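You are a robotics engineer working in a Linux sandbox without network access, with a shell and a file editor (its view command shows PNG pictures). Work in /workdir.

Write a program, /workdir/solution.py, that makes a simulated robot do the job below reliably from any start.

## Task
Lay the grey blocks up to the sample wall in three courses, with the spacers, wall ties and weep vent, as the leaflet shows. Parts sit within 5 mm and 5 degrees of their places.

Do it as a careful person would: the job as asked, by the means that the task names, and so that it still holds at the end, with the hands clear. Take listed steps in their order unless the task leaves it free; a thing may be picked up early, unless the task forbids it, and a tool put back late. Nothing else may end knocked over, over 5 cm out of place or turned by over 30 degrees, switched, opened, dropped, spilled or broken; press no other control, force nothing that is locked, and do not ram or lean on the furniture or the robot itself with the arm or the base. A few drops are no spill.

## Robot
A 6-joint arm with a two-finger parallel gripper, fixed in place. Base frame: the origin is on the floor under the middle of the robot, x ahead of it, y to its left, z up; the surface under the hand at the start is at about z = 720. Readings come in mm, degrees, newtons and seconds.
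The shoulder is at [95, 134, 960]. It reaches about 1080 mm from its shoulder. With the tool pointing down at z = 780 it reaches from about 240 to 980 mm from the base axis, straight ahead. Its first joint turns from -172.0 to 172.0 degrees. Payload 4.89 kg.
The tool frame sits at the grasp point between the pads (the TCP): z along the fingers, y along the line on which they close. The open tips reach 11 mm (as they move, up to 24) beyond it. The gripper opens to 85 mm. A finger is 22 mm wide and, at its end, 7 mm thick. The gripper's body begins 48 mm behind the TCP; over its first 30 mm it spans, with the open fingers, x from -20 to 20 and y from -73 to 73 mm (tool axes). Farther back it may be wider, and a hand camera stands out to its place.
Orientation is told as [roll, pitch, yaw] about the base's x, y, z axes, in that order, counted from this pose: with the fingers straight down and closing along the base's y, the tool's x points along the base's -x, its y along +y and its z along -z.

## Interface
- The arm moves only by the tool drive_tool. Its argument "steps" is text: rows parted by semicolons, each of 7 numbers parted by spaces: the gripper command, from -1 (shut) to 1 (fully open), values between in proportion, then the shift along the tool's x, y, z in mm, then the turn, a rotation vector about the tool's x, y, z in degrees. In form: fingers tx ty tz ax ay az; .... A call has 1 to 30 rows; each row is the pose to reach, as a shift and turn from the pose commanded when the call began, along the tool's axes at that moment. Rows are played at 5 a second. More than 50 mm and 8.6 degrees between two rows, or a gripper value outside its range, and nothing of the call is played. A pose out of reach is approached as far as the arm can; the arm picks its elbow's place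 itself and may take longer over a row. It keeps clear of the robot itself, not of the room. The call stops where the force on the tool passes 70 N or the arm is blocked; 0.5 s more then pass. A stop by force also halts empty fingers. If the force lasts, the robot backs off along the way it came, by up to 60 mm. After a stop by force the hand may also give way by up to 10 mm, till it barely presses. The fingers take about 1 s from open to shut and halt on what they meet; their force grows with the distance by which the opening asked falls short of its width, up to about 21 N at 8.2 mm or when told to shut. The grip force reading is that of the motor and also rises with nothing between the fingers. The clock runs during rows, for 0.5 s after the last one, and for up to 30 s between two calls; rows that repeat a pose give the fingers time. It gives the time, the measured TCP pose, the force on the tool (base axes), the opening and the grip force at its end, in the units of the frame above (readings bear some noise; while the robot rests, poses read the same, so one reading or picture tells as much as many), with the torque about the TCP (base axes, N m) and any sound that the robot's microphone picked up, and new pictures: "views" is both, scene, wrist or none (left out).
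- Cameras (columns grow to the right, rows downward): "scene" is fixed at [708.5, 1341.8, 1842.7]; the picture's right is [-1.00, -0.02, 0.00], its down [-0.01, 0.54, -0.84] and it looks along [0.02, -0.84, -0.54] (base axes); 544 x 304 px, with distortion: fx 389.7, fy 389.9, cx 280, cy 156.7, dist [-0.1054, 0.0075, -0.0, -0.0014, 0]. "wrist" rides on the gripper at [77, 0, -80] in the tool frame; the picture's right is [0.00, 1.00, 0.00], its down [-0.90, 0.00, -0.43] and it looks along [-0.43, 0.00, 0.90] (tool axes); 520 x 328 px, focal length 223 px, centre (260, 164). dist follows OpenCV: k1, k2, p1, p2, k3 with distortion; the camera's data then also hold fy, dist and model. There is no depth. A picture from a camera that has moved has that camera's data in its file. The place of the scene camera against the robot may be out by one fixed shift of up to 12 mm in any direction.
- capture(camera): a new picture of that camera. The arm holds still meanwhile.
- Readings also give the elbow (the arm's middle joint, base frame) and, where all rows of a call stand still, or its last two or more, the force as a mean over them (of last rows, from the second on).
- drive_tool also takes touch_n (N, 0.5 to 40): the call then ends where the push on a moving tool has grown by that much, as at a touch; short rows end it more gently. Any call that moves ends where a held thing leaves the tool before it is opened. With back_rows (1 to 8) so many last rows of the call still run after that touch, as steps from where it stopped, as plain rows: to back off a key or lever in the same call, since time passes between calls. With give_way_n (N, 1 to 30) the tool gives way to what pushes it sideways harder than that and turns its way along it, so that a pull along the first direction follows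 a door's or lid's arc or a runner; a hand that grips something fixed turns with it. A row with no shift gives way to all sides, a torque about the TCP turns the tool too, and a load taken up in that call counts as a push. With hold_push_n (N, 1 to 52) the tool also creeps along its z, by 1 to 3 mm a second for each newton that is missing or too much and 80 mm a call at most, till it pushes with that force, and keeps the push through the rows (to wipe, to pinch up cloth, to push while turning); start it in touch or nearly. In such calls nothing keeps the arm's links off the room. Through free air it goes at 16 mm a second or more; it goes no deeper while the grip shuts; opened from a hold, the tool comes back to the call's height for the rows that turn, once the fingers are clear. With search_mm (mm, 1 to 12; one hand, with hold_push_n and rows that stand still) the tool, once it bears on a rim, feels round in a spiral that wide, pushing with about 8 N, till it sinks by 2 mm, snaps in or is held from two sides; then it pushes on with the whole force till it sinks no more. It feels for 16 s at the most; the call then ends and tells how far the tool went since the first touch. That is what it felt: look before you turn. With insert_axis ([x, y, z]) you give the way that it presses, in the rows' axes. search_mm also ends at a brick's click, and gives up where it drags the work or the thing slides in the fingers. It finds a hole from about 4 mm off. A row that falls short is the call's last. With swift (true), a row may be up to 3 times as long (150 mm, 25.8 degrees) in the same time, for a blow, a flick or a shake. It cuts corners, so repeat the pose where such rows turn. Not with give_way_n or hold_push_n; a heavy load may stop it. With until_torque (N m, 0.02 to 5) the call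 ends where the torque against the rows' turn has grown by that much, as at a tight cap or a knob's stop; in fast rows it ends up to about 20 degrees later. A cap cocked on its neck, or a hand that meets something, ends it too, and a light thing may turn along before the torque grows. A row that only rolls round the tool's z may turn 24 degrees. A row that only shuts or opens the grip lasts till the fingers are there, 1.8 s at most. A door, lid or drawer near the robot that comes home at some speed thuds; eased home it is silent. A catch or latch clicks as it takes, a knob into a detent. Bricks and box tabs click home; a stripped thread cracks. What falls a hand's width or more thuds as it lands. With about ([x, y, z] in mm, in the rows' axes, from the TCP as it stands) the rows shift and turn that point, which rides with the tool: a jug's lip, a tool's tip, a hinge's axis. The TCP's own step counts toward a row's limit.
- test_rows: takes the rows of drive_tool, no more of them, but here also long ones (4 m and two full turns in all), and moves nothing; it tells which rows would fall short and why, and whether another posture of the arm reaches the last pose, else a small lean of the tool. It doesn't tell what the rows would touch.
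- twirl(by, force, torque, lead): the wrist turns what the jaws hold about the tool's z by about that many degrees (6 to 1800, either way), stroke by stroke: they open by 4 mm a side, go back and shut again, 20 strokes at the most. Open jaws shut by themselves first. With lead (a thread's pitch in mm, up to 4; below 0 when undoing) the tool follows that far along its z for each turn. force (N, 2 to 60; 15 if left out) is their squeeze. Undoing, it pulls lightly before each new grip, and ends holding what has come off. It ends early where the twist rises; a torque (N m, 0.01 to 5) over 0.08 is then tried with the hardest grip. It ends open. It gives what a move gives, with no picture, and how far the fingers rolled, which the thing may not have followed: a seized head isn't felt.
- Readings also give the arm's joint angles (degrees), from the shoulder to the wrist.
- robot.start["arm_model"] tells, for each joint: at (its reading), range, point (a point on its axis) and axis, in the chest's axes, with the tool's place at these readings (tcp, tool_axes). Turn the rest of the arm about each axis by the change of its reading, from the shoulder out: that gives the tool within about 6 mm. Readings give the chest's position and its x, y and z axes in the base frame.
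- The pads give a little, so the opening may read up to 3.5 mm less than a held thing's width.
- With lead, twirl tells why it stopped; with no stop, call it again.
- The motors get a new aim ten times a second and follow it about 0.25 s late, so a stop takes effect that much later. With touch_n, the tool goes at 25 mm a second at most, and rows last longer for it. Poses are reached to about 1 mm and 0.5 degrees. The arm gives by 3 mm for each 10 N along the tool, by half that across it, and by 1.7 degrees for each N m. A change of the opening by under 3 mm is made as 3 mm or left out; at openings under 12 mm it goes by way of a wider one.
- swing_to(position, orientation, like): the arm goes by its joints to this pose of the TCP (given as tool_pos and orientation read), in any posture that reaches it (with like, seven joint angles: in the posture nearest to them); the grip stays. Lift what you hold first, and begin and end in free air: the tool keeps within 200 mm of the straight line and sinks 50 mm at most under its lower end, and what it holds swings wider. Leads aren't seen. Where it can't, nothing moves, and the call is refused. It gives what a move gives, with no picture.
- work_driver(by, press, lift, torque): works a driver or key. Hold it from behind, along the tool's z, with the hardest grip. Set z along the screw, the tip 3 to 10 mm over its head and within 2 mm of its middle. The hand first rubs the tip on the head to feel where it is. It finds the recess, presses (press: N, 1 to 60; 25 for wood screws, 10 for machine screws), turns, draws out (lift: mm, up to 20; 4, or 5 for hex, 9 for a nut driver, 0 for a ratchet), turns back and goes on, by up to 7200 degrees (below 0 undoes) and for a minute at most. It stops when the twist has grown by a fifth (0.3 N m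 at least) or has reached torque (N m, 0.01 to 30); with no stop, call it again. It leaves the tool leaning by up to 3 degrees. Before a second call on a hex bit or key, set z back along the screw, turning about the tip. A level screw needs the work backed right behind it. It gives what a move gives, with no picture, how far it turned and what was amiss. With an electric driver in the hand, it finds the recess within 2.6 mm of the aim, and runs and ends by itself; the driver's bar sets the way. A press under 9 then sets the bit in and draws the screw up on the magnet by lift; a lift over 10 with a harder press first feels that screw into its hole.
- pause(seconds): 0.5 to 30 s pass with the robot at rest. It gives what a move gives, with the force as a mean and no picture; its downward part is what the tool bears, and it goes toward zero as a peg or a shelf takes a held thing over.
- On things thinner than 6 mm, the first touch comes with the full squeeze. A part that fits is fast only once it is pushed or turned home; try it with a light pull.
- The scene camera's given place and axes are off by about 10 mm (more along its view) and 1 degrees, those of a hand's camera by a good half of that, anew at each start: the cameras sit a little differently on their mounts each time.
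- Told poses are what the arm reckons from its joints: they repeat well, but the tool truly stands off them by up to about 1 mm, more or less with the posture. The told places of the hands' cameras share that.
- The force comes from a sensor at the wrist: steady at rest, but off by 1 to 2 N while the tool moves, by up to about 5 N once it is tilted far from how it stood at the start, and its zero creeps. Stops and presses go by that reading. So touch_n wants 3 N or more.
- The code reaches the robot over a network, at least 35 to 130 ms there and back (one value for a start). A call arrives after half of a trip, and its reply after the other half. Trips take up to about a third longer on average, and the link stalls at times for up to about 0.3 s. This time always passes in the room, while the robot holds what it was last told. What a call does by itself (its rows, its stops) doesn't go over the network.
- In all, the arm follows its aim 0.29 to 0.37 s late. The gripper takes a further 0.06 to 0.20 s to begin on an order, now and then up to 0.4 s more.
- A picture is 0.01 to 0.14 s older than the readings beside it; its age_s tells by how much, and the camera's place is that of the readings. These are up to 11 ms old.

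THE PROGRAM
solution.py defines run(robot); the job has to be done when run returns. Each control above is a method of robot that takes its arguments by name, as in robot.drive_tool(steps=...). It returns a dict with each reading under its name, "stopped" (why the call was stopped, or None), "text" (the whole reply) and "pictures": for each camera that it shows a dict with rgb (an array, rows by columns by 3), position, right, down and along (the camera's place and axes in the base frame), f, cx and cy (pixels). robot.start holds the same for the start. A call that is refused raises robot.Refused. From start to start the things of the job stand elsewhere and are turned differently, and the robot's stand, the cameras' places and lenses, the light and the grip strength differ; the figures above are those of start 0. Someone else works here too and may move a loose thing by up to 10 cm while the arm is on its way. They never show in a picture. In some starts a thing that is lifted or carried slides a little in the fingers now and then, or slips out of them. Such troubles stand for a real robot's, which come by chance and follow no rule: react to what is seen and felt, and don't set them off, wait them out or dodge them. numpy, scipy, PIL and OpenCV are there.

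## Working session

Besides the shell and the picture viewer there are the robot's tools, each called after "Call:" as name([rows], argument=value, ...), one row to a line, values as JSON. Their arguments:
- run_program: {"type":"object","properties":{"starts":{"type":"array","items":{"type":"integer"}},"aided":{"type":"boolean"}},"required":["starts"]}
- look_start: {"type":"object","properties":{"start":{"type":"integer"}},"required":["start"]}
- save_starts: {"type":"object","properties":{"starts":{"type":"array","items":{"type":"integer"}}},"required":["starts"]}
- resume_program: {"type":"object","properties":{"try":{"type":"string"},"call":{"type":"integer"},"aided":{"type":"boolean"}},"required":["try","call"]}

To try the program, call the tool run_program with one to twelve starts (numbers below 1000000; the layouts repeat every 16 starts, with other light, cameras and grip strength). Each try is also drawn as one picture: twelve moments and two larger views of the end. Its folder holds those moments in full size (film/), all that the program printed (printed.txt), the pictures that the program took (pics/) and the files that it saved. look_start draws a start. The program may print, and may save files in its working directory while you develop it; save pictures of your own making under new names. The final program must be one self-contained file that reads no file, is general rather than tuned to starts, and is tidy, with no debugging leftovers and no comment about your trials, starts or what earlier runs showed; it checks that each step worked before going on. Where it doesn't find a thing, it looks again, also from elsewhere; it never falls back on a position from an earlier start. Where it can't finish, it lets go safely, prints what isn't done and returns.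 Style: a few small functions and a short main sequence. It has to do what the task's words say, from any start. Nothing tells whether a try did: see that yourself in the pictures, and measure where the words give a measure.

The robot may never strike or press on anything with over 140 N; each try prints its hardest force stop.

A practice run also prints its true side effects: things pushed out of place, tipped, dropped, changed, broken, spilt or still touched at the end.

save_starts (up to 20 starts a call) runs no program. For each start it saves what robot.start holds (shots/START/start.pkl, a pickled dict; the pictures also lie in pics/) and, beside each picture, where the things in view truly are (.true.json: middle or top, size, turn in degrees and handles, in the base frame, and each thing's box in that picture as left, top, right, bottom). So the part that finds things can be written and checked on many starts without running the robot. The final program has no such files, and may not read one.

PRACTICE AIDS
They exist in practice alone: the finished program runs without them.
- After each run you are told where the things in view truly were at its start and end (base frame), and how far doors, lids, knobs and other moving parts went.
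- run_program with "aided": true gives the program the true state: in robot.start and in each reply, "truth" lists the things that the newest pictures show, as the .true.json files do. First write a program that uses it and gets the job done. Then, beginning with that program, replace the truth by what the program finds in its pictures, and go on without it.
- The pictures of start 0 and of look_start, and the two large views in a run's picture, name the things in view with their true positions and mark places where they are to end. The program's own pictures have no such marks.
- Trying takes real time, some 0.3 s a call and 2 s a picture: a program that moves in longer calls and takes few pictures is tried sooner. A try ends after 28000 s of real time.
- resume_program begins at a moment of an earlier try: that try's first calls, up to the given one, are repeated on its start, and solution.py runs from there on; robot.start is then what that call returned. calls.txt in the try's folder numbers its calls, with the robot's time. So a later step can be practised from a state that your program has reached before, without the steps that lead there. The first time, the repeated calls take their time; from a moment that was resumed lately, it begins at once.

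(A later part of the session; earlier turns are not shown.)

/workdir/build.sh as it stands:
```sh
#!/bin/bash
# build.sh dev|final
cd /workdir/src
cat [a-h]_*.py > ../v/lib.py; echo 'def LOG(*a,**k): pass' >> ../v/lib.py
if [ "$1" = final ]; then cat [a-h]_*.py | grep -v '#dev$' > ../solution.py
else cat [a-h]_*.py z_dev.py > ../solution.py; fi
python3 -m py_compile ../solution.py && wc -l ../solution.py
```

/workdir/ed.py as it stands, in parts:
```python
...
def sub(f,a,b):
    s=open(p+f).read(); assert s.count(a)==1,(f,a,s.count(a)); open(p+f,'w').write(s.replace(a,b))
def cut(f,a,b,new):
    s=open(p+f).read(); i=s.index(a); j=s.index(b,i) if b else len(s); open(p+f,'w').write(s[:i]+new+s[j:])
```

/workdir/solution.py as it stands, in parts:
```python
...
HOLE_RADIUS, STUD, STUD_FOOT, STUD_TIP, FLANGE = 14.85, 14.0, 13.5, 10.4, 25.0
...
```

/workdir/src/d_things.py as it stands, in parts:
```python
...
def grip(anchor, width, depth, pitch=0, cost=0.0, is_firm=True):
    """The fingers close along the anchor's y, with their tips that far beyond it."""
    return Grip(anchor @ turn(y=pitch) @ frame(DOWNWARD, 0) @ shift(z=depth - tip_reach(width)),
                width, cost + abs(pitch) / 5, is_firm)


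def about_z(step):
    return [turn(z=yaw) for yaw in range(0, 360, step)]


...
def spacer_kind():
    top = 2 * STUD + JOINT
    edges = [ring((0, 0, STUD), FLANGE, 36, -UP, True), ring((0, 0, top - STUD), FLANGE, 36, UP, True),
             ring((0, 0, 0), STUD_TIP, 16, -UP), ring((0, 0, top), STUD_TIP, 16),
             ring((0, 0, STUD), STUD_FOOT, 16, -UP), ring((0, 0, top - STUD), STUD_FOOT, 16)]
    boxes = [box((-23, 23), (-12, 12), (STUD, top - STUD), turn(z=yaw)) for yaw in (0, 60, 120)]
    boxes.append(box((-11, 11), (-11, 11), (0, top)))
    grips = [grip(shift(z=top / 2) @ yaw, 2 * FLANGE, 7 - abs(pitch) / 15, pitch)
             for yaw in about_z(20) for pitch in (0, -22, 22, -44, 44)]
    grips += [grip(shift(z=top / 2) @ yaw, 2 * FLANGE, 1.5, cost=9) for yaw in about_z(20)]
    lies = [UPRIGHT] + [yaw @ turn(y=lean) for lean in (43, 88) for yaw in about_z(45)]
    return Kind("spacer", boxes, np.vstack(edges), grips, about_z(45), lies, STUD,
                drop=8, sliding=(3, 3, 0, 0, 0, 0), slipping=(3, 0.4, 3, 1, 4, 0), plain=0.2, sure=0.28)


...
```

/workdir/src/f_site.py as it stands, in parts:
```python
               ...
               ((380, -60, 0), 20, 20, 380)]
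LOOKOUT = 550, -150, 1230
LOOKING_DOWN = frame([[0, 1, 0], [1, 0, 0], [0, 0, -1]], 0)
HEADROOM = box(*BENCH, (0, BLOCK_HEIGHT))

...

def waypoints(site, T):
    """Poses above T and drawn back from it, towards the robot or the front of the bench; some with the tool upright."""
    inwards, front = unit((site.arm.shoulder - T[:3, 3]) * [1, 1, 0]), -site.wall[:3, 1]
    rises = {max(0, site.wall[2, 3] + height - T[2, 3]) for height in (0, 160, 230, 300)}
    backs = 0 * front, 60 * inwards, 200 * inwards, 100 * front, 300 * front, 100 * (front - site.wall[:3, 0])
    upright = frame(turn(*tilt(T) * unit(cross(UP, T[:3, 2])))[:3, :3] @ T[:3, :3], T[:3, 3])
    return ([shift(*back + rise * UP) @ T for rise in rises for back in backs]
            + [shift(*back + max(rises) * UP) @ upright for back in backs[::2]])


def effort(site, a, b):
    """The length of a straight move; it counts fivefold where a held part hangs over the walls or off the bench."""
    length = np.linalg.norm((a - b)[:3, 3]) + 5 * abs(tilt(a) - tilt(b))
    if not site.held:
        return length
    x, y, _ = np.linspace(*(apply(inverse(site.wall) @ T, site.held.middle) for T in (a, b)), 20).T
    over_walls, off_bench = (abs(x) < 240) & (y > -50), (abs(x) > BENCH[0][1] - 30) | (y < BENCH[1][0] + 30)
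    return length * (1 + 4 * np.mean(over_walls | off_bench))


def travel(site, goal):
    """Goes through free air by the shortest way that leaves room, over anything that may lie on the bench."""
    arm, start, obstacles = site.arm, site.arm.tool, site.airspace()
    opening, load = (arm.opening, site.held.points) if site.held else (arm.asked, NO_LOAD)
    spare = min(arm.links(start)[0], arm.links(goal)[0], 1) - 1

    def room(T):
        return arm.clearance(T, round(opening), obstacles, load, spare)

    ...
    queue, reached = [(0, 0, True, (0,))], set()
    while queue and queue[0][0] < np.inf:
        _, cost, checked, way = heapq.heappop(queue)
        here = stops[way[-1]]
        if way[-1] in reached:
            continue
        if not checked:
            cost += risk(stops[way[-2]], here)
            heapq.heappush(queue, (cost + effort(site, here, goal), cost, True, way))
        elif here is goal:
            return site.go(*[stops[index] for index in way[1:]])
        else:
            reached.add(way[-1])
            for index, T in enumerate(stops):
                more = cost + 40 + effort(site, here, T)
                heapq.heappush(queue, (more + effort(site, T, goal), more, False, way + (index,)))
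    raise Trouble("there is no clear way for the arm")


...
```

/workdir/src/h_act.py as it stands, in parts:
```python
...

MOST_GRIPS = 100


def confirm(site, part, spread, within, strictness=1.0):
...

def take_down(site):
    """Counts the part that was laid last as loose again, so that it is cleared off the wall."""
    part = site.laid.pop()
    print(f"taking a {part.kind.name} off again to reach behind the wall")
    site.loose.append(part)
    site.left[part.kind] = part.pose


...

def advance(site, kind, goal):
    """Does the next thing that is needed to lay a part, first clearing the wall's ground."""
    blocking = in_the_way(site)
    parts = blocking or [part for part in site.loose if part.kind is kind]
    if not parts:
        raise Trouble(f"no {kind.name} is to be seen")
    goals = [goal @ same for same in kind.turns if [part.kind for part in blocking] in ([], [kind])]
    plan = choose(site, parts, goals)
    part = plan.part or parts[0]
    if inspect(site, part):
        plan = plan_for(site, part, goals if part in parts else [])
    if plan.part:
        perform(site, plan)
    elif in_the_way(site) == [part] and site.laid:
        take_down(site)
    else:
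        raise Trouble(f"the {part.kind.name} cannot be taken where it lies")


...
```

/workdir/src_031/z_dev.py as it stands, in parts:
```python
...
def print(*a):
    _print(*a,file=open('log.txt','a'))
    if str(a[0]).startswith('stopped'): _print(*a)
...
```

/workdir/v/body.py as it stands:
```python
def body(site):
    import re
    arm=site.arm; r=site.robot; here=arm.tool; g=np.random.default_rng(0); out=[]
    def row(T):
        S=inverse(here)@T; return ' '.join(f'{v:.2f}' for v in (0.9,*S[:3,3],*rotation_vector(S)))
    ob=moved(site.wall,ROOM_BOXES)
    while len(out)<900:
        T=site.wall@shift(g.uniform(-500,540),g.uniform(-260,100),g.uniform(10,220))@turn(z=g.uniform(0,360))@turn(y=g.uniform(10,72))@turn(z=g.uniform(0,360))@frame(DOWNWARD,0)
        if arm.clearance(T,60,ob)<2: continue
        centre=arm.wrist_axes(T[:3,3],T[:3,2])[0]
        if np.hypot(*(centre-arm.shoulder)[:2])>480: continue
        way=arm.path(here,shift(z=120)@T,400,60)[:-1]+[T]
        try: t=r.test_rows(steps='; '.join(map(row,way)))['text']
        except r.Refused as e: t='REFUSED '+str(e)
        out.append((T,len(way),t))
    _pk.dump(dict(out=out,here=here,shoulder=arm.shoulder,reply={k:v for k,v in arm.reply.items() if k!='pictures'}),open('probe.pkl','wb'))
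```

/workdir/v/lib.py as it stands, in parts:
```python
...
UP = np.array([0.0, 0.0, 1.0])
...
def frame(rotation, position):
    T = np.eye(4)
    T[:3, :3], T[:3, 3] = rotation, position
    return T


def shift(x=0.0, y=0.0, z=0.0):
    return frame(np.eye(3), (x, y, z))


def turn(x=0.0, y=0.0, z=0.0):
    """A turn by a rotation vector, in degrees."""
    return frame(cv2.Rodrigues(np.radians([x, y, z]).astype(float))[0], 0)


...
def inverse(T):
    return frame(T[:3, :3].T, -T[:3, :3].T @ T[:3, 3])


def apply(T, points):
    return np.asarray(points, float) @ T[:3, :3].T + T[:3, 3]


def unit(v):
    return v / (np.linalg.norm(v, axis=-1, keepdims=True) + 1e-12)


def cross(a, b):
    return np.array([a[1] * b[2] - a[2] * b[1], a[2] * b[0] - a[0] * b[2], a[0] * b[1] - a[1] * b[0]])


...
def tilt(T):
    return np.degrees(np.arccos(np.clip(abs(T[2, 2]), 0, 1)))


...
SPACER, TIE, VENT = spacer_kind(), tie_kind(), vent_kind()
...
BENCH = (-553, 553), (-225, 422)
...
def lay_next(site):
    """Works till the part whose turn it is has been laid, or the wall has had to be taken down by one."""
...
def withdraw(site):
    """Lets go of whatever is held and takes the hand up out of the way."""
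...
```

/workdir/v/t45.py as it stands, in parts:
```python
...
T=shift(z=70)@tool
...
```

```bash
cd /workdir && python3 - <<'EOF'
from ed import *
cut('f_site.py','def waypoints(site, T):','def travel','''def waypoints(site, T):
    """Poses above T and drawn back from it, towards the robot or the lane before the wall; some with the tool upright."""
    inwards, front = unit((site.arm.shoulder - T[:3, 3]) * [1, 1, 0]), -site.wall[:3, 1]
    to_lane = ((inverse(site.wall) @ T)[1, 3] - LANE) * front
    rises = {max(0, site.wall[2, 3] + height - T[2, 3]) for height in (0, 160, 230, 300)}
    backs = 0 * front, 60 * inwards, 200 * inwards, 100 * front, to_lane, 100 * (front - site.wall[:3, 0])
    upright = frame(turn(*tilt(T) * unit(cross(UP, T[:3, 2])))[:3, :3] @ T[:3, :3], T[:3, 3])
    return ([shift(*back + rise * UP) @ T for rise in rises for back in backs]
            + [shift(*back + max(rises) * UP) @ upright for back in backs[::2]])


def span(a, b):
    return np.linalg.norm((a - b)[:3, 3]) + 5 * abs(tilt(a) - tilt(b))


def effort(site, a, b):
    """The length of a straight move; it counts for more where a held part hangs high, over the walls or off the bench."""
    if not site.held:
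        return span(a, b)
    x, y, z = np.linspace(*(apply(inverse(site.wall) @ T, site.held.middle) for T in (a, b)), 20).T
    over_walls, off_bench = (abs(x) < 240) & (y > -50), (abs(x) > BENCH[0][1] - 30) | (y < BENCH[1][0] + 30)
    return span(a, b) * np.mean(1 + 4 * (over_walls | off_bench) + np.maximum(z - 120, 0) / 150)


''')
sub('f_site.py','heapq.heappush(queue, (cost + effort(site, here, goal), cost, True, way))','heapq.heappush(queue, (cost + 1.3 * span(here, goal), cost, True, way))')
sub('f_site.py','heapq.heappush(queue, (more + effort(site, T, goal), more, False, way + (index,)))','heapq.heappush(queue, (more + 1.3 * span(T, goal), more, False, way + (index,)))')
sub('f_site.py','LOOKOUT = 550, -150, 1230\n','LOOKOUT = 550, -150, 1230\nLANE = -120.0\n')
EOF
grep -n "span" src/*.py | grep -v f_site | head; ./build.sh dev && cd v && time python3 t45.py 033_start97 403 56 | cut -c1-90 && time python3 t45.py 033_start100 411 36 | tail -42 | cut -c1-90
```

```text
src/b_arm.py:75:        span = fourth - self.offset * side - self.shoulder
src/b_arm.py:76:        length, ahead = np.linalg.norm(span), cross(side, UP)
src/b_arm.py:77:        spare = min(length - 230, self.upper + self.fore - 4 - length, span @ ahead - 60, 300 * (ahead[0] + BACKWARDS),
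src/b_arm.py:81:        elbow = self.shoulder + unit(span) * along + unit(cross(span, side)) * np.sqrt(self.upper ** 2 - along ** 2)
src/b_arm.py:82:        end = self.shoulder + span
src/g_plan.py:165:        one = slant(*shares * span)
src/g_plan.py:168:    span, obstacles = np.array([block.kind.points[:, 0].max() - 14, 62, 33, 1]), site.obstacles(block)
src/g_plan.py:174:    return sorted((slant(*shares * span) for shares in best), key=lambda one: one.cost)
1664 ../solution.py
18 0
[[ 0.98 -0.   -0.17  8.04]
 [-0.   -1.    0.01 -0.28]
 [-0.17 -0.   -0.98 40.85]
 [ 0.    0.    0.    1.  ]]
leg
1 [-438.   41.   73.] [-438.   41.  102.] 1 load 16.3 hand 36.1 14.1 -53
2 [-438.   16.   80.] [-438.   16.  109.] 1 load 23.2 hand 43.1 30.2 -52
3 [-438.   -8.   87.] [-438.   -8.  116.] 1 load 30.1 hand 50.0 45.8 -51
4 [-438.  -33.   94.] [-438.  -33.  123.] 1 load 37.0 hand 56.9 61.0 -49
5 [-438.  -58.  101.] [-438.  -58.  130.] 1 load 43.9 hand 63.8 62.6 -48
6 [-438.  -83.  108.] [-438.  -83.  137.] 1 load 50.9 hand 70.7 62.8 -47
7 [-438. -108.  115.] [-438. -108.  143.] 1 load 57.8 hand 77.6 63.1 -46
8 [-438. -120.  118.] [-438. -120.  147.] 1 load 61.2 hand 81.1 63.2 -45
9 [-438. -120.  118.] [-438. -120.  147.] 1 load 61.2 hand 81.1 63.2 -45
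leg
10 [-424. -119.  120.] [-424. -119.  148.] 1 load 62.6 hand 82.5 63.1 -46
11 [-397. -118.  123.] [-397. -118.  151.] 1 load 65.5 hand 85.3 62.8 -48
12 [-370. -117.  125.] [-370. -117.  154.] 1 load 68.3 hand 88.2 62.5 -49
13 [-343. -116.  128.] [-343. -116.  157.] 1 load 71.2 hand 90.3 62.1 -51
14 [-316. -115.  131.] [-316. -115.  160.] 1 load 62.1 hand 80.9 61.8 -53
15 [-289. -114.  134.] [-289. -114.  163.] 0 load 57.5 hand 70.8 61.5 -54
16 [-262. -113.  137.] [-262. -113.  165.] 0 load 56.6 hand 47.5 61.2 -56
17 [-235. -112.  140.] [-235. -112.  168.] 0 load 55.7 hand 31.2 60.9 -58
18 [-208. -111.  143.] [-208. -111.  171.] 0 load 54.8 hand 26.6 60.6 -60
19 [-181. -110.  145.] [-181. -110.  174.] 0 load 53.9 hand 26.8 60.3 -63
20 [-154. -109.  148.] [-154. -109.  177.] 0 load 53.0 hand 27.3 60.0 -65
21 [-128. -108.  151.] [-128. -108.  180.] 0 load 52.1 hand 28.1 59.7 -68
22 [-101. -107.  154.] [-101. -107.  183.] 0 load 51.2 hand 29.3 59.5 -70
23 [ -74. -106.  157.] [ -74. -106.  185.] 0 load 50.4 hand 30.6 59.2 -73
24 [ -47. -105.  160.] [ -47. -105.  188.] 0 load 49.5 hand 32.2 59.0 -76
25 [ -20. -104.  162.] [ -20. -104.  191.] 0 load 48.6 hand 34.4 58.9 -79
26 [   7. -103.  165.] [   7. -103.  194.] 0 load 47.7 hand 37.9 58.7 -82
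27 [  34. -102.  168.] [  34. -102.  197.] 0 load 46.7 hand 46.2 58.7 -85
28 [  61. -101.  171.] [  61. -101.  200.] 0 load 45.7 hand 64.2 58.6 -88
29 [  88. -100.  174.] [  88. -100.  202.] 0 load 44.7 hand 70.5 58.6 -91
30 [ 102. -100.  175.] [ 102. -100.  204.] 0 load 45.2 hand 73.9 58.7 -93
31 [ 102. -100.  175.] [ 102. -100.  204.] 0 load 45.2 hand 73.9 58.7 -93
leg
32 [105. -90. 175.] [105. -90. 204.] 0 load 36.3 hand 65.7 58.7 -93
33 [113. -69. 175.] [113. -69. 204.] 0 load 24.7 hand 50.6 58.7 -94
34 [117. -58. 175.] [117. -58. 204.] 0 load 25.1 hand 45.3 58.7 -94
35 [117. -58. 175.] [117. -58. 204.] 0 load 25.1 hand 45.3 58.7 -94
leg
36 [114. -48. 175.] [114. -48. 204.] 0 load 21.9 hand 44.9 58.7 -94
37 [109. -29. 175.] [109. -29. 204.] 0 load 17.4 hand 47.4 58.7 -93
38 [104. -10. 175.] [104. -10. 204.] 0 load 12.4 hand 50.9 58.7 -93
39 [102.   0. 175.] [102.   0. 204.] 0 load 9.8 hand 52.6 58.7 -92
40 [102.   0. 175.] [102.   0. 204.] 0 load 9.8 hand 52.6 58.7 -92
 [  0.     0.     0.     1.  ]]
leg
1 [522. 204. 105.] [501. 165. 103.] 62 load 14.5 hand 13.5 71.5 2
2 [515. 181. 111.] [493. 141. 109.] 62 load 20.5 hand 21.7 71.6 2
3 [507. 157. 117.] [486. 117. 115.] 62 load 26.4 hand 29.9 71.7 2
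4 [500. 133. 123.] [478.  93. 121.] 62 load 32.3 hand 38.2 71.8 2
5 [492. 109. 129.] [471.  69. 127.] 62 load 38.3 hand 46.6 71.9 1
6 [485.  85. 135.] [464.  45. 132.] 62 load 44.2 hand 55.1 72.0 1
7 [477.  61. 141.] [456.  21. 138.] 62 load 50.2 hand 63.6 72.2 0
8 [470.  37. 147.] [449.  -2. 144.] 62 load 56.1 hand 72.3 72.3 0
9 [466.  25. 150.] [445. -14. 147.] 62 load 59.1 hand 77.0 72.4 0
10 [466.  25. 150.] [445. -14. 147.] 62 load 59.1 hand 77.0 72.4 0
leg
11 [453.  22. 152.] [432. -18. 149.] 62 load 61.2 hand 79.1 72.5 0
12 [425.  16. 156.] [406. -24. 153.] 64 load 65.5 hand 83.3 72.6 0
13 [398.  10. 160.] [380. -31. 158.] 66 load 69.7 hand 87.4 72.7 0
14 [371.   4. 165.] [353. -38. 162.] 67 load 74.0 hand 91.5 72.7 1
15 [343.  -2. 169.] [327. -44. 166.] 69 load 78.3 hand 95.7 72.7 1
16 [316.  -8. 173.] [301. -51. 170.] 71 load 82.6 hand 83.4 72.6 2
17 [288. -15. 177.] [275. -58. 174.] 72 load 71.9 hand 63.1 72.5 3
18 [261. -21. 182.] [249. -64. 178.] 74 load 46.7 hand 49.4 72.4 3
19 [233. -27. 186.] [223. -71. 182.] 76 load 27.0 hand 45.9 72.2 4
20 [206. -34. 190.] [196. -77. 186.] 77 load 26.1 hand 46.9 71.9 5
21 [179. -40. 194.] [170. -84. 190.] 79 load 23.2 hand 53.4 71.6 6
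22 [151. -46. 198.] [144. -91. 194.] 81 load 31.3 hand 63.2 71.3 8
23 [124. -53. 203.] [118. -97. 198.] 82 load 41.6 hand 72.4 70.9 9
24 [ 96. -59. 207.] [  92. -104.  203.] 84 load 49.4 hand 76.7 70.6 10
25 [ 69. -66. 211.] [  65. -110.  207.] 86 load 52.1 hand 83.2 70.1 11
26 [ 41. -72. 215.] [  39. -117.  211.] 87 load 61.5 hand 93.4 69.7 12
27 [ 14. -79. 220.] [  13. -124.  215.] 89 load 71.2 hand 101.3 69.3 14
28 [  0. -82. 222.] [   0. -127.  217.] 90 load 76.5 hand 106.7 69.1 14
29 [  0. -82. 222.] [   0. -127.  217.] 90 load 76.5 hand 106.7 69.1 14
leg
30 [  0. -69. 219.] [   0. -114.  214.] 90 load 66.7 hand 95.7 69.2 14
31 [  0. -44. 214.] [  0. -89. 209.] 90 load 48.5 hand 74.1 69.5 13
32 [  0. -19. 209.] [  0. -64. 204.] 90 load 31.6 hand 56.0 69.8 13
33 [  0.   6. 204.] [  0. -39. 200.] 90 load 23.4 hand 42.2 70.0 12
34 [  0.  32. 199.] [  0. -13. 195.] 90 load 31.6 hand 31.5 70.2 12
35 [  0.  57. 195.] [  0.  12. 190.] 90 load 39.9 hand 28.3 70.5 11
36 [  0.  82. 190.] [  0.  37. 185.] 90 load 24.9 hand 38.5 70.6 11
37 [  0.  95. 187.] [  0.  50. 182.] 90 load 17.5 hand 43.7 70.7 11
38 [  0.  95. 187.] [  0.  50. 182.] 90 load 17.5 hand 43.7 70.7 11
real	0m2.684s
user	0m2.667s
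sys	0m0.099s

real	0m2.601s
user	0m2.618s
sys	0m0.117s
```

```bash
cd /workdir && python3 - <<'EOF'
import re
p='/workdir/src/f_site.py'; s=open(p).read(); s=re.sub(r'\bspan\(','way_length(',s); open(p,'w').write(s)
EOF
./build.sh dev && cd v && (OMP_NUM_THREADS=1 timeout 560 python3 mc.py 5 1 0 1 2 3 4 5 6 7 > t1.txt & OMP_NUM_THREADS=1 timeout 560 python3 mc.py 5 1 8 9 10 11 13 14 15 > t2.txt; wait; grep -hE "laid|FAILED|looking|!!|views" t1.txt t2.txt | cut -c1-200)
```

```text
1664 ../solution.py
0 laid 19 rows 2312 132s
1 laid 19 rows 1979 60s
2 laid 19 rows 2202 121s
3 laid 19 rows 1999 59s
4 laid 19 rows 1825 40s
5 laid 19 rows 2126 81s
8 laid 19 rows 2130 69s
9 laid 19 rows 1891 53s
   few close views
10 laid 19 rows 2446 197s
11 laid 19 rows 1866 43s
13 laid 19 rows 2091 69s
14 laid 19 rows 2215 78s
```

```bash
cd /workdir && cat > v/body3.py <<'EOF'
def body(site):
    site.loose=[p for p in site.loose if p.kind is not TIE]
    site.left[TIE]=site.wall@shift(0,95,187)@turn(z=90); site.surveyed=False; site.arm.asked=0
    try:
        while len(site.laid)<19: lay_next(site)
    except Trouble as t: print('stopped',t)
    withdraw(site)
EOF
python3 v/mkresume.py 033_start100 415 v/body3.py
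```

```text
1664 ../solution.py
412 shut 36.3 of 37 3 16
```

Call:
resume_program(try="033_start100", call=415)

```text
start 100: the program did not end by itself; ended at 22071 s after 8134 calls; force stops 0; side effects: none; picture: runs/034_start100/film.png
truly, at the start (base frame, mm): slim block middle [887.0, 158.0, 748.0], turned 42.0 degrees; slim block middle [281.0, -462.0, 748.0], turned -131.0 degrees; joint spacer middle [735.0, -49.0, 739.0], turned 63.0 degrees; joint spacer middle [958.0, -183.0, 739.0], turned 165.0 degrees; joint spacer middle [434.0, -339.0, 739.0], turned 55.0 degrees; joint spacer middle [660.0, -149.0, 739.0], turned 144.0 degrees; slim half block middle [415.0, -482.0, 748.0], turned -140.0 degrees; slim block middle [895.0, 26.0, 748.0], turned 44.0 degrees; slim half block middle [330.0, -561.0, 748.0], turned 171.0 degrees; joint spacer middle [530.0, -193.0, 739.0], turned -168.0 degrees; joint spacer middle [551.0, -320.0, 739.0], turned 130.0 degrees; joint spacer middle [481.0, -410.0, 739.0], turned -150.0 degrees; joint spacer middle [601.0, -512.0, 739.0], turned 21.0 degrees; slim block middle [958.0, -30.0, 748.0], turned -131.0 degrees; slim block middle [1106.0, -177.0, 748.0], turned -138.0 degrees; wall tie middle [505.0, -589.0, 740.0], turned -135.0 degrees
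truly, at the end (base frame, mm): slim block middle [887.0, 158.0, 748.0], turned 42.0 degrees; slim block middle [281.0, -462.0, 748.0], turned -131.0 degrees; joint spacer middle [395.0, -318.0, 739.0], turned 18.0 degrees; joint spacer middle [629.0, -85.0, 739.0], turned 168.0 degrees; joint spacer middle [629.0, -679.0, 739.0], turned 54.0 degrees; joint spacer middle [1004.0, -22.0, 739.0], turned -168.0 degrees; slim half block middle [545.0, -170.0, 748.0], turned -135.0 degrees; slim block middle [905.0, 21.0, 748.0], turned 45.0 degrees; slim half block middle [545.0, -763.0, 748.0], turned -135.0 degrees; joint spacer middle [650.0, -149.0, 739.0], turned -169.0 degrees; joint spacer middle [311.0, -573.0, 739.0], turned 80.0 degrees; joint spacer middle [396.0, -488.0, 739.0], turned -100.0 degrees; joint spacer middle [692.0, -22.0, 739.0], turned 79.0 degrees; slim block middle [759.0, -197.0, 756.0], turned -135.0 degrees; slim block middle [614.0, -341.0, 756.0], turned -135.0 degrees; wall tie middle [987.0, -146.0, 723.0], turned -135.0 degrees
```

```bash
cd /workdir && python3 - <<'EOF'
from ed import *
old=open('/workdir/src_031/h_act.py').read(); new=open('/workdir/src/h_act.py').read()
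tail=old[old.index('def advance(site, kind, goal):'):]
head=new[:new.index('def take_down(site):')].replace('MOST_GRIPS = 100\n\n','')
open('/workdir/src/h_act.py','w').write(head+tail)
sub('d_things.py','''
    grips += [grip(shift(z=top / 2) @ yaw, 2 * FLANGE, 1.5, cost=9) for yaw in about_z(20)]''','')
sub('f_site.py','"""Poses above T and drawn back from it, towards the robot or the lane before the wall; some with the tool upright."""','"""Poses above T and drawn back from it, towards the robot or the lane before the wall; some of them upright."""')
sub('f_site.py','"""The length of a straight move; it counts for more where a held part hangs high, over the walls or off the bench."""','"""The length of a straight move; it counts more where a held part hangs high, over the walls or off the bench."""')
EOF
./build.sh final && diff src_031/h_act.py src/h_act.py; grep -nE "LOG|#dev|take_down|lay_next|MOST_GRIPS|while |open\(" solution.py; python3 -c "import solution; print('ok',len(solution.STEPS))"; tail -12 solution.py; grep -c "taking a" runs/034_start100/log.txt; tail -5 runs/034_start100/log.txt | cut -c1-140
```

```text
1589 ../solution.py
4a5
> 
50c51,52
<     site.held = Part(part.kind, shift(off[0, 3], 0, off[2, 3]) @ turn(y=rotation_vector(off)[1]) @ inverse(plan.grip.pose))
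---
>     between_pads = shift(off[0, 3], 0, off[2, 3]) @ turn(y=rotation_vector(off)[1])
>     site.held = Part(part.kind, between_pads @ inverse(plan.grip.pose))
83c85,86
<     return np.linalg.norm(offsets.mean(0)[:2]) < 4.5 and offsets[:, 2].mean() < kind.drop + 3 and np.ptp(offsets[:, 2]) < 8
---
>     x, y, z = offsets.mean(0)
>     return np.hypot(x, y) < 4.5 and z < kind.drop + 3 and np.ptp(offsets[:, 2]) < 8
985:    while queue and queue[0][0] < np.inf:
1162:        while waiting and waiting[0].cost <= one.cost:
ok 19


def run(robot):
    site = Site(robot)
    try:
        find_wall(site)
        for kind, place in STEPS:
            lay(site, kind, goal_of(site, kind, place))
    except Trouble as trouble:
        print(f"stopped: {trouble}; not laid:", ", ".join(kind.name for kind, _ in STEPS[len(site.laid):]))
    if site.wall is not None:
        withdraw(site)
154
[8101 t22012] is_laid vent q0.47 at -0.1 5.9 6.4 | -0.2 -0.3 89.8 d -0.1 0.5 -1.6 -0.2 -0.3 -0.2
[8107 t22020] examine [0.41, 0.41] tie q0.43 at -17.2 86.5 12.1 | -176.0 0.1 -176.6 d 0.3 -0.4 -0.3 0.0 0.1 -0.0
taking a vent off again to reach behind the wall
[8113 t22034] examine [0.4, 0.4] tie q0.42 at -17.1 86.9 11.4 | -176.3 0.5 -176.9 d -0.1 0.5 0.7 -0.3 -0.4 0.3
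looking again: the tie cannot be taken where it lies
```

Call:
run_program(starts=[113,121])

```text
start 113: the program ran to its end; ended at 798 s after 413 calls; force stops 0; side effects: none; picture: runs/035_start113/film.png
truly, at the start (base frame, mm): slim block middle [878.0, 170.0, 748.0], turned -130.0 degrees; slim block middle [231.0, -425.0, 748.0], turned 39.0 degrees; joint spacer middle [722.0, 84.0, 739.0], turned -125.0 degrees; joint spacer middle [879.0, -92.0, 739.0], turned -61.0 degrees; joint spacer middle [700.0, -70.0, 739.0], turned 49.0 degrees; joint spacer middle [604.0, -98.0, 739.0], turned -132.0 degrees; slim half block middle [433.0, -382.0, 748.0], turned -133.0 degrees; slim block middle [923.0, 80.0, 748.0], turned -138.0 degrees; slim half block middle [320.0, -489.0, 748.0], turned -78.0 degrees; joint spacer middle [664.0, 6.0, 739.0], turned 41.0 degrees; joint spacer middle [600.0, -211.0, 739.0], turned -172.0 degrees; joint spacer middle [483.0, -285.0, 739.0], turned -106.0 degrees; joint spacer middle [377.0, -323.0, 739.0], turned 4.0 degrees; slim block middle [999.0, 38.0, 748.0], turned -135.0 degrees; slim block middle [1009.0, -106.0, 748.0], turned 59.0 degrees; wall tie middle [448.0, -603.0, 740.0], turned 109.0 degrees
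truly, at the end (base frame, mm): slim block middle [724.0, -160.0, 756.0], turned -135.0 degrees; slim block middle [578.0, -306.0, 756.0], turned 45.0 degrees; joint spacer middle [543.0, -341.0, 857.0], turned -106.0 degrees; slim half block middle [760.0, -125.0, 823.0], turned -135.0 degrees; slim block middle [722.0, -161.0, 890.0], turned -135.0 degrees; slim half block middle [544.0, -340.0, 823.0], turned -135.0 degrees; joint spacer middle [614.0, -268.0, 857.0], turned -3.0 degrees; joint spacer middle [687.0, -197.0, 857.0], turned 50.0 degrees; slim block middle [580.0, -305.0, 890.0], turned -135.0 degrees; slim block middle [651.0, -233.0, 823.0], turned 44.0 degrees; wall tie middle [608.0, -335.0, 773.0], turned -135.0 degrees; wall tie middle [752.0, -192.0, 773.0], turned -135.0 degrees; wall tie middle [680.0, -263.0, 840.0], turned -135.0 degrees; leaflet middle [881.0, -494.0, 973.0], turned -135.0 degrees

start 121: the program ran to its end; ended at 828 s after 413 calls; force stops 0; side effects: none; picture: runs/035_start121/film.png
truly, at the start (base frame, mm): slim block middle [751.0, 145.0, 748.0], turned -130.0 degrees; slim block middle [138.0, -457.0, 748.0], turned -134.0 degrees; joint spacer middle [639.0, -93.0, 739.0], turned -59.0 degrees; joint spacer middle [533.0, -94.0, 739.0], turned 130.0 degrees; joint spacer middle [690.0, -29.0, 739.0], turned 33.0 degrees; joint spacer middle [383.0, -250.0, 739.0], turned 115.0 degrees; slim half block middle [274.0, -477.0, 748.0], turned -113.0 degrees; slim block middle [843.0, -5.0, 748.0], turned 48.0 degrees; slim half block middle [157.0, -567.0, 748.0], turned 43.0 degrees; joint spacer middle [406.0, -133.0, 739.0], turned 7.0 degrees; joint spacer middle [257.0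, -366.0, 739.0], turned 34.0 degrees; joint spacer middle [318.0, -309.0, 739.0], turned -108.0 degrees; joint spacer middle [350.0, -396.0, 739.0], turned 78.0 degrees; slim block middle [1025.0, -47.0, 748.0], turned -53.0 degrees; slim block middle [895.0, -172.0, 748.0], turned -116.0 degrees; wall tie middle [444.0, -661.0, 731.0], turned 17.0 degrees
truly, at the end (base frame, mm): slim block middle [545.0, -268.0, 823.0], turned -135.0 degrees; slim block middle [472.0, -341.0, 756.0], turned -135.0 degrees; joint spacer middle [508.0, -305.0, 857.0], turned 114.0 degrees; slim half block middle [437.0, -375.0, 823.0], turned -135.0 degrees; slim block middle [617.0, -196.0, 756.0], turned 45.0 degrees; slim half block middle [652.0, -161.0, 823.0], turned 45.0 degrees; slim block middle [472.0, -340.0, 890.0], turned -135.0 degrees; slim block middle [617.0, -197.0, 890.0], turned -135.0 degrees; wall tie middle [502.0, -370.0, 773.0], turned -135.0 degrees; leaflet middle [792.0, -526.0, 973.0], turned -134.0 degrees
```

```bash
cd /workdir; for s in 113 121; do echo "== $s"; cat runs/035_start$s/printed.txt; cmp solution.py runs/035_start$s/solution.py && echo same file; done; python3 -c "
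import cv2,numpy as np
a=[cv2.imread(f'runs/035_start{s}/film.png')[600:] for s in (113,121)]
cv2.imwrite('v/end.png',np.vstack(a))"
```

```text
== 113
same file
== 121
same file
```

View /workdir/v/end.png

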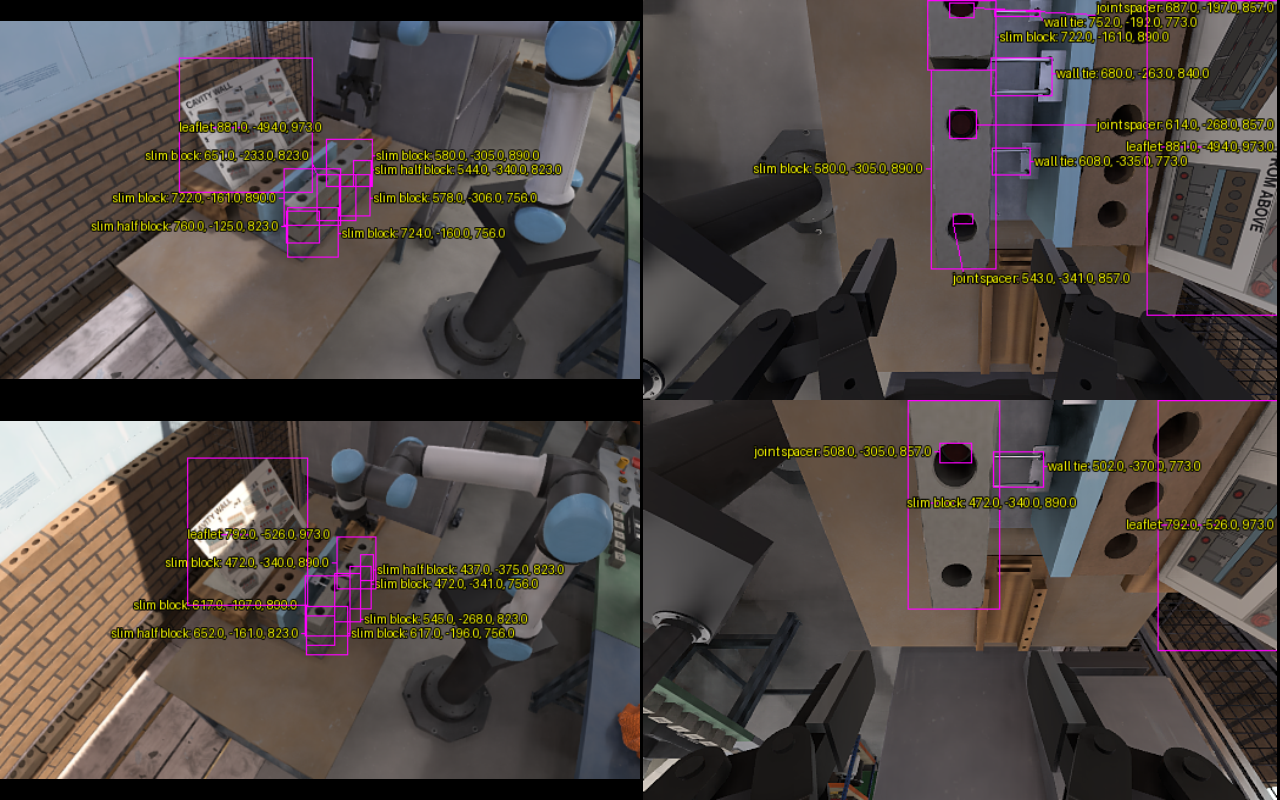

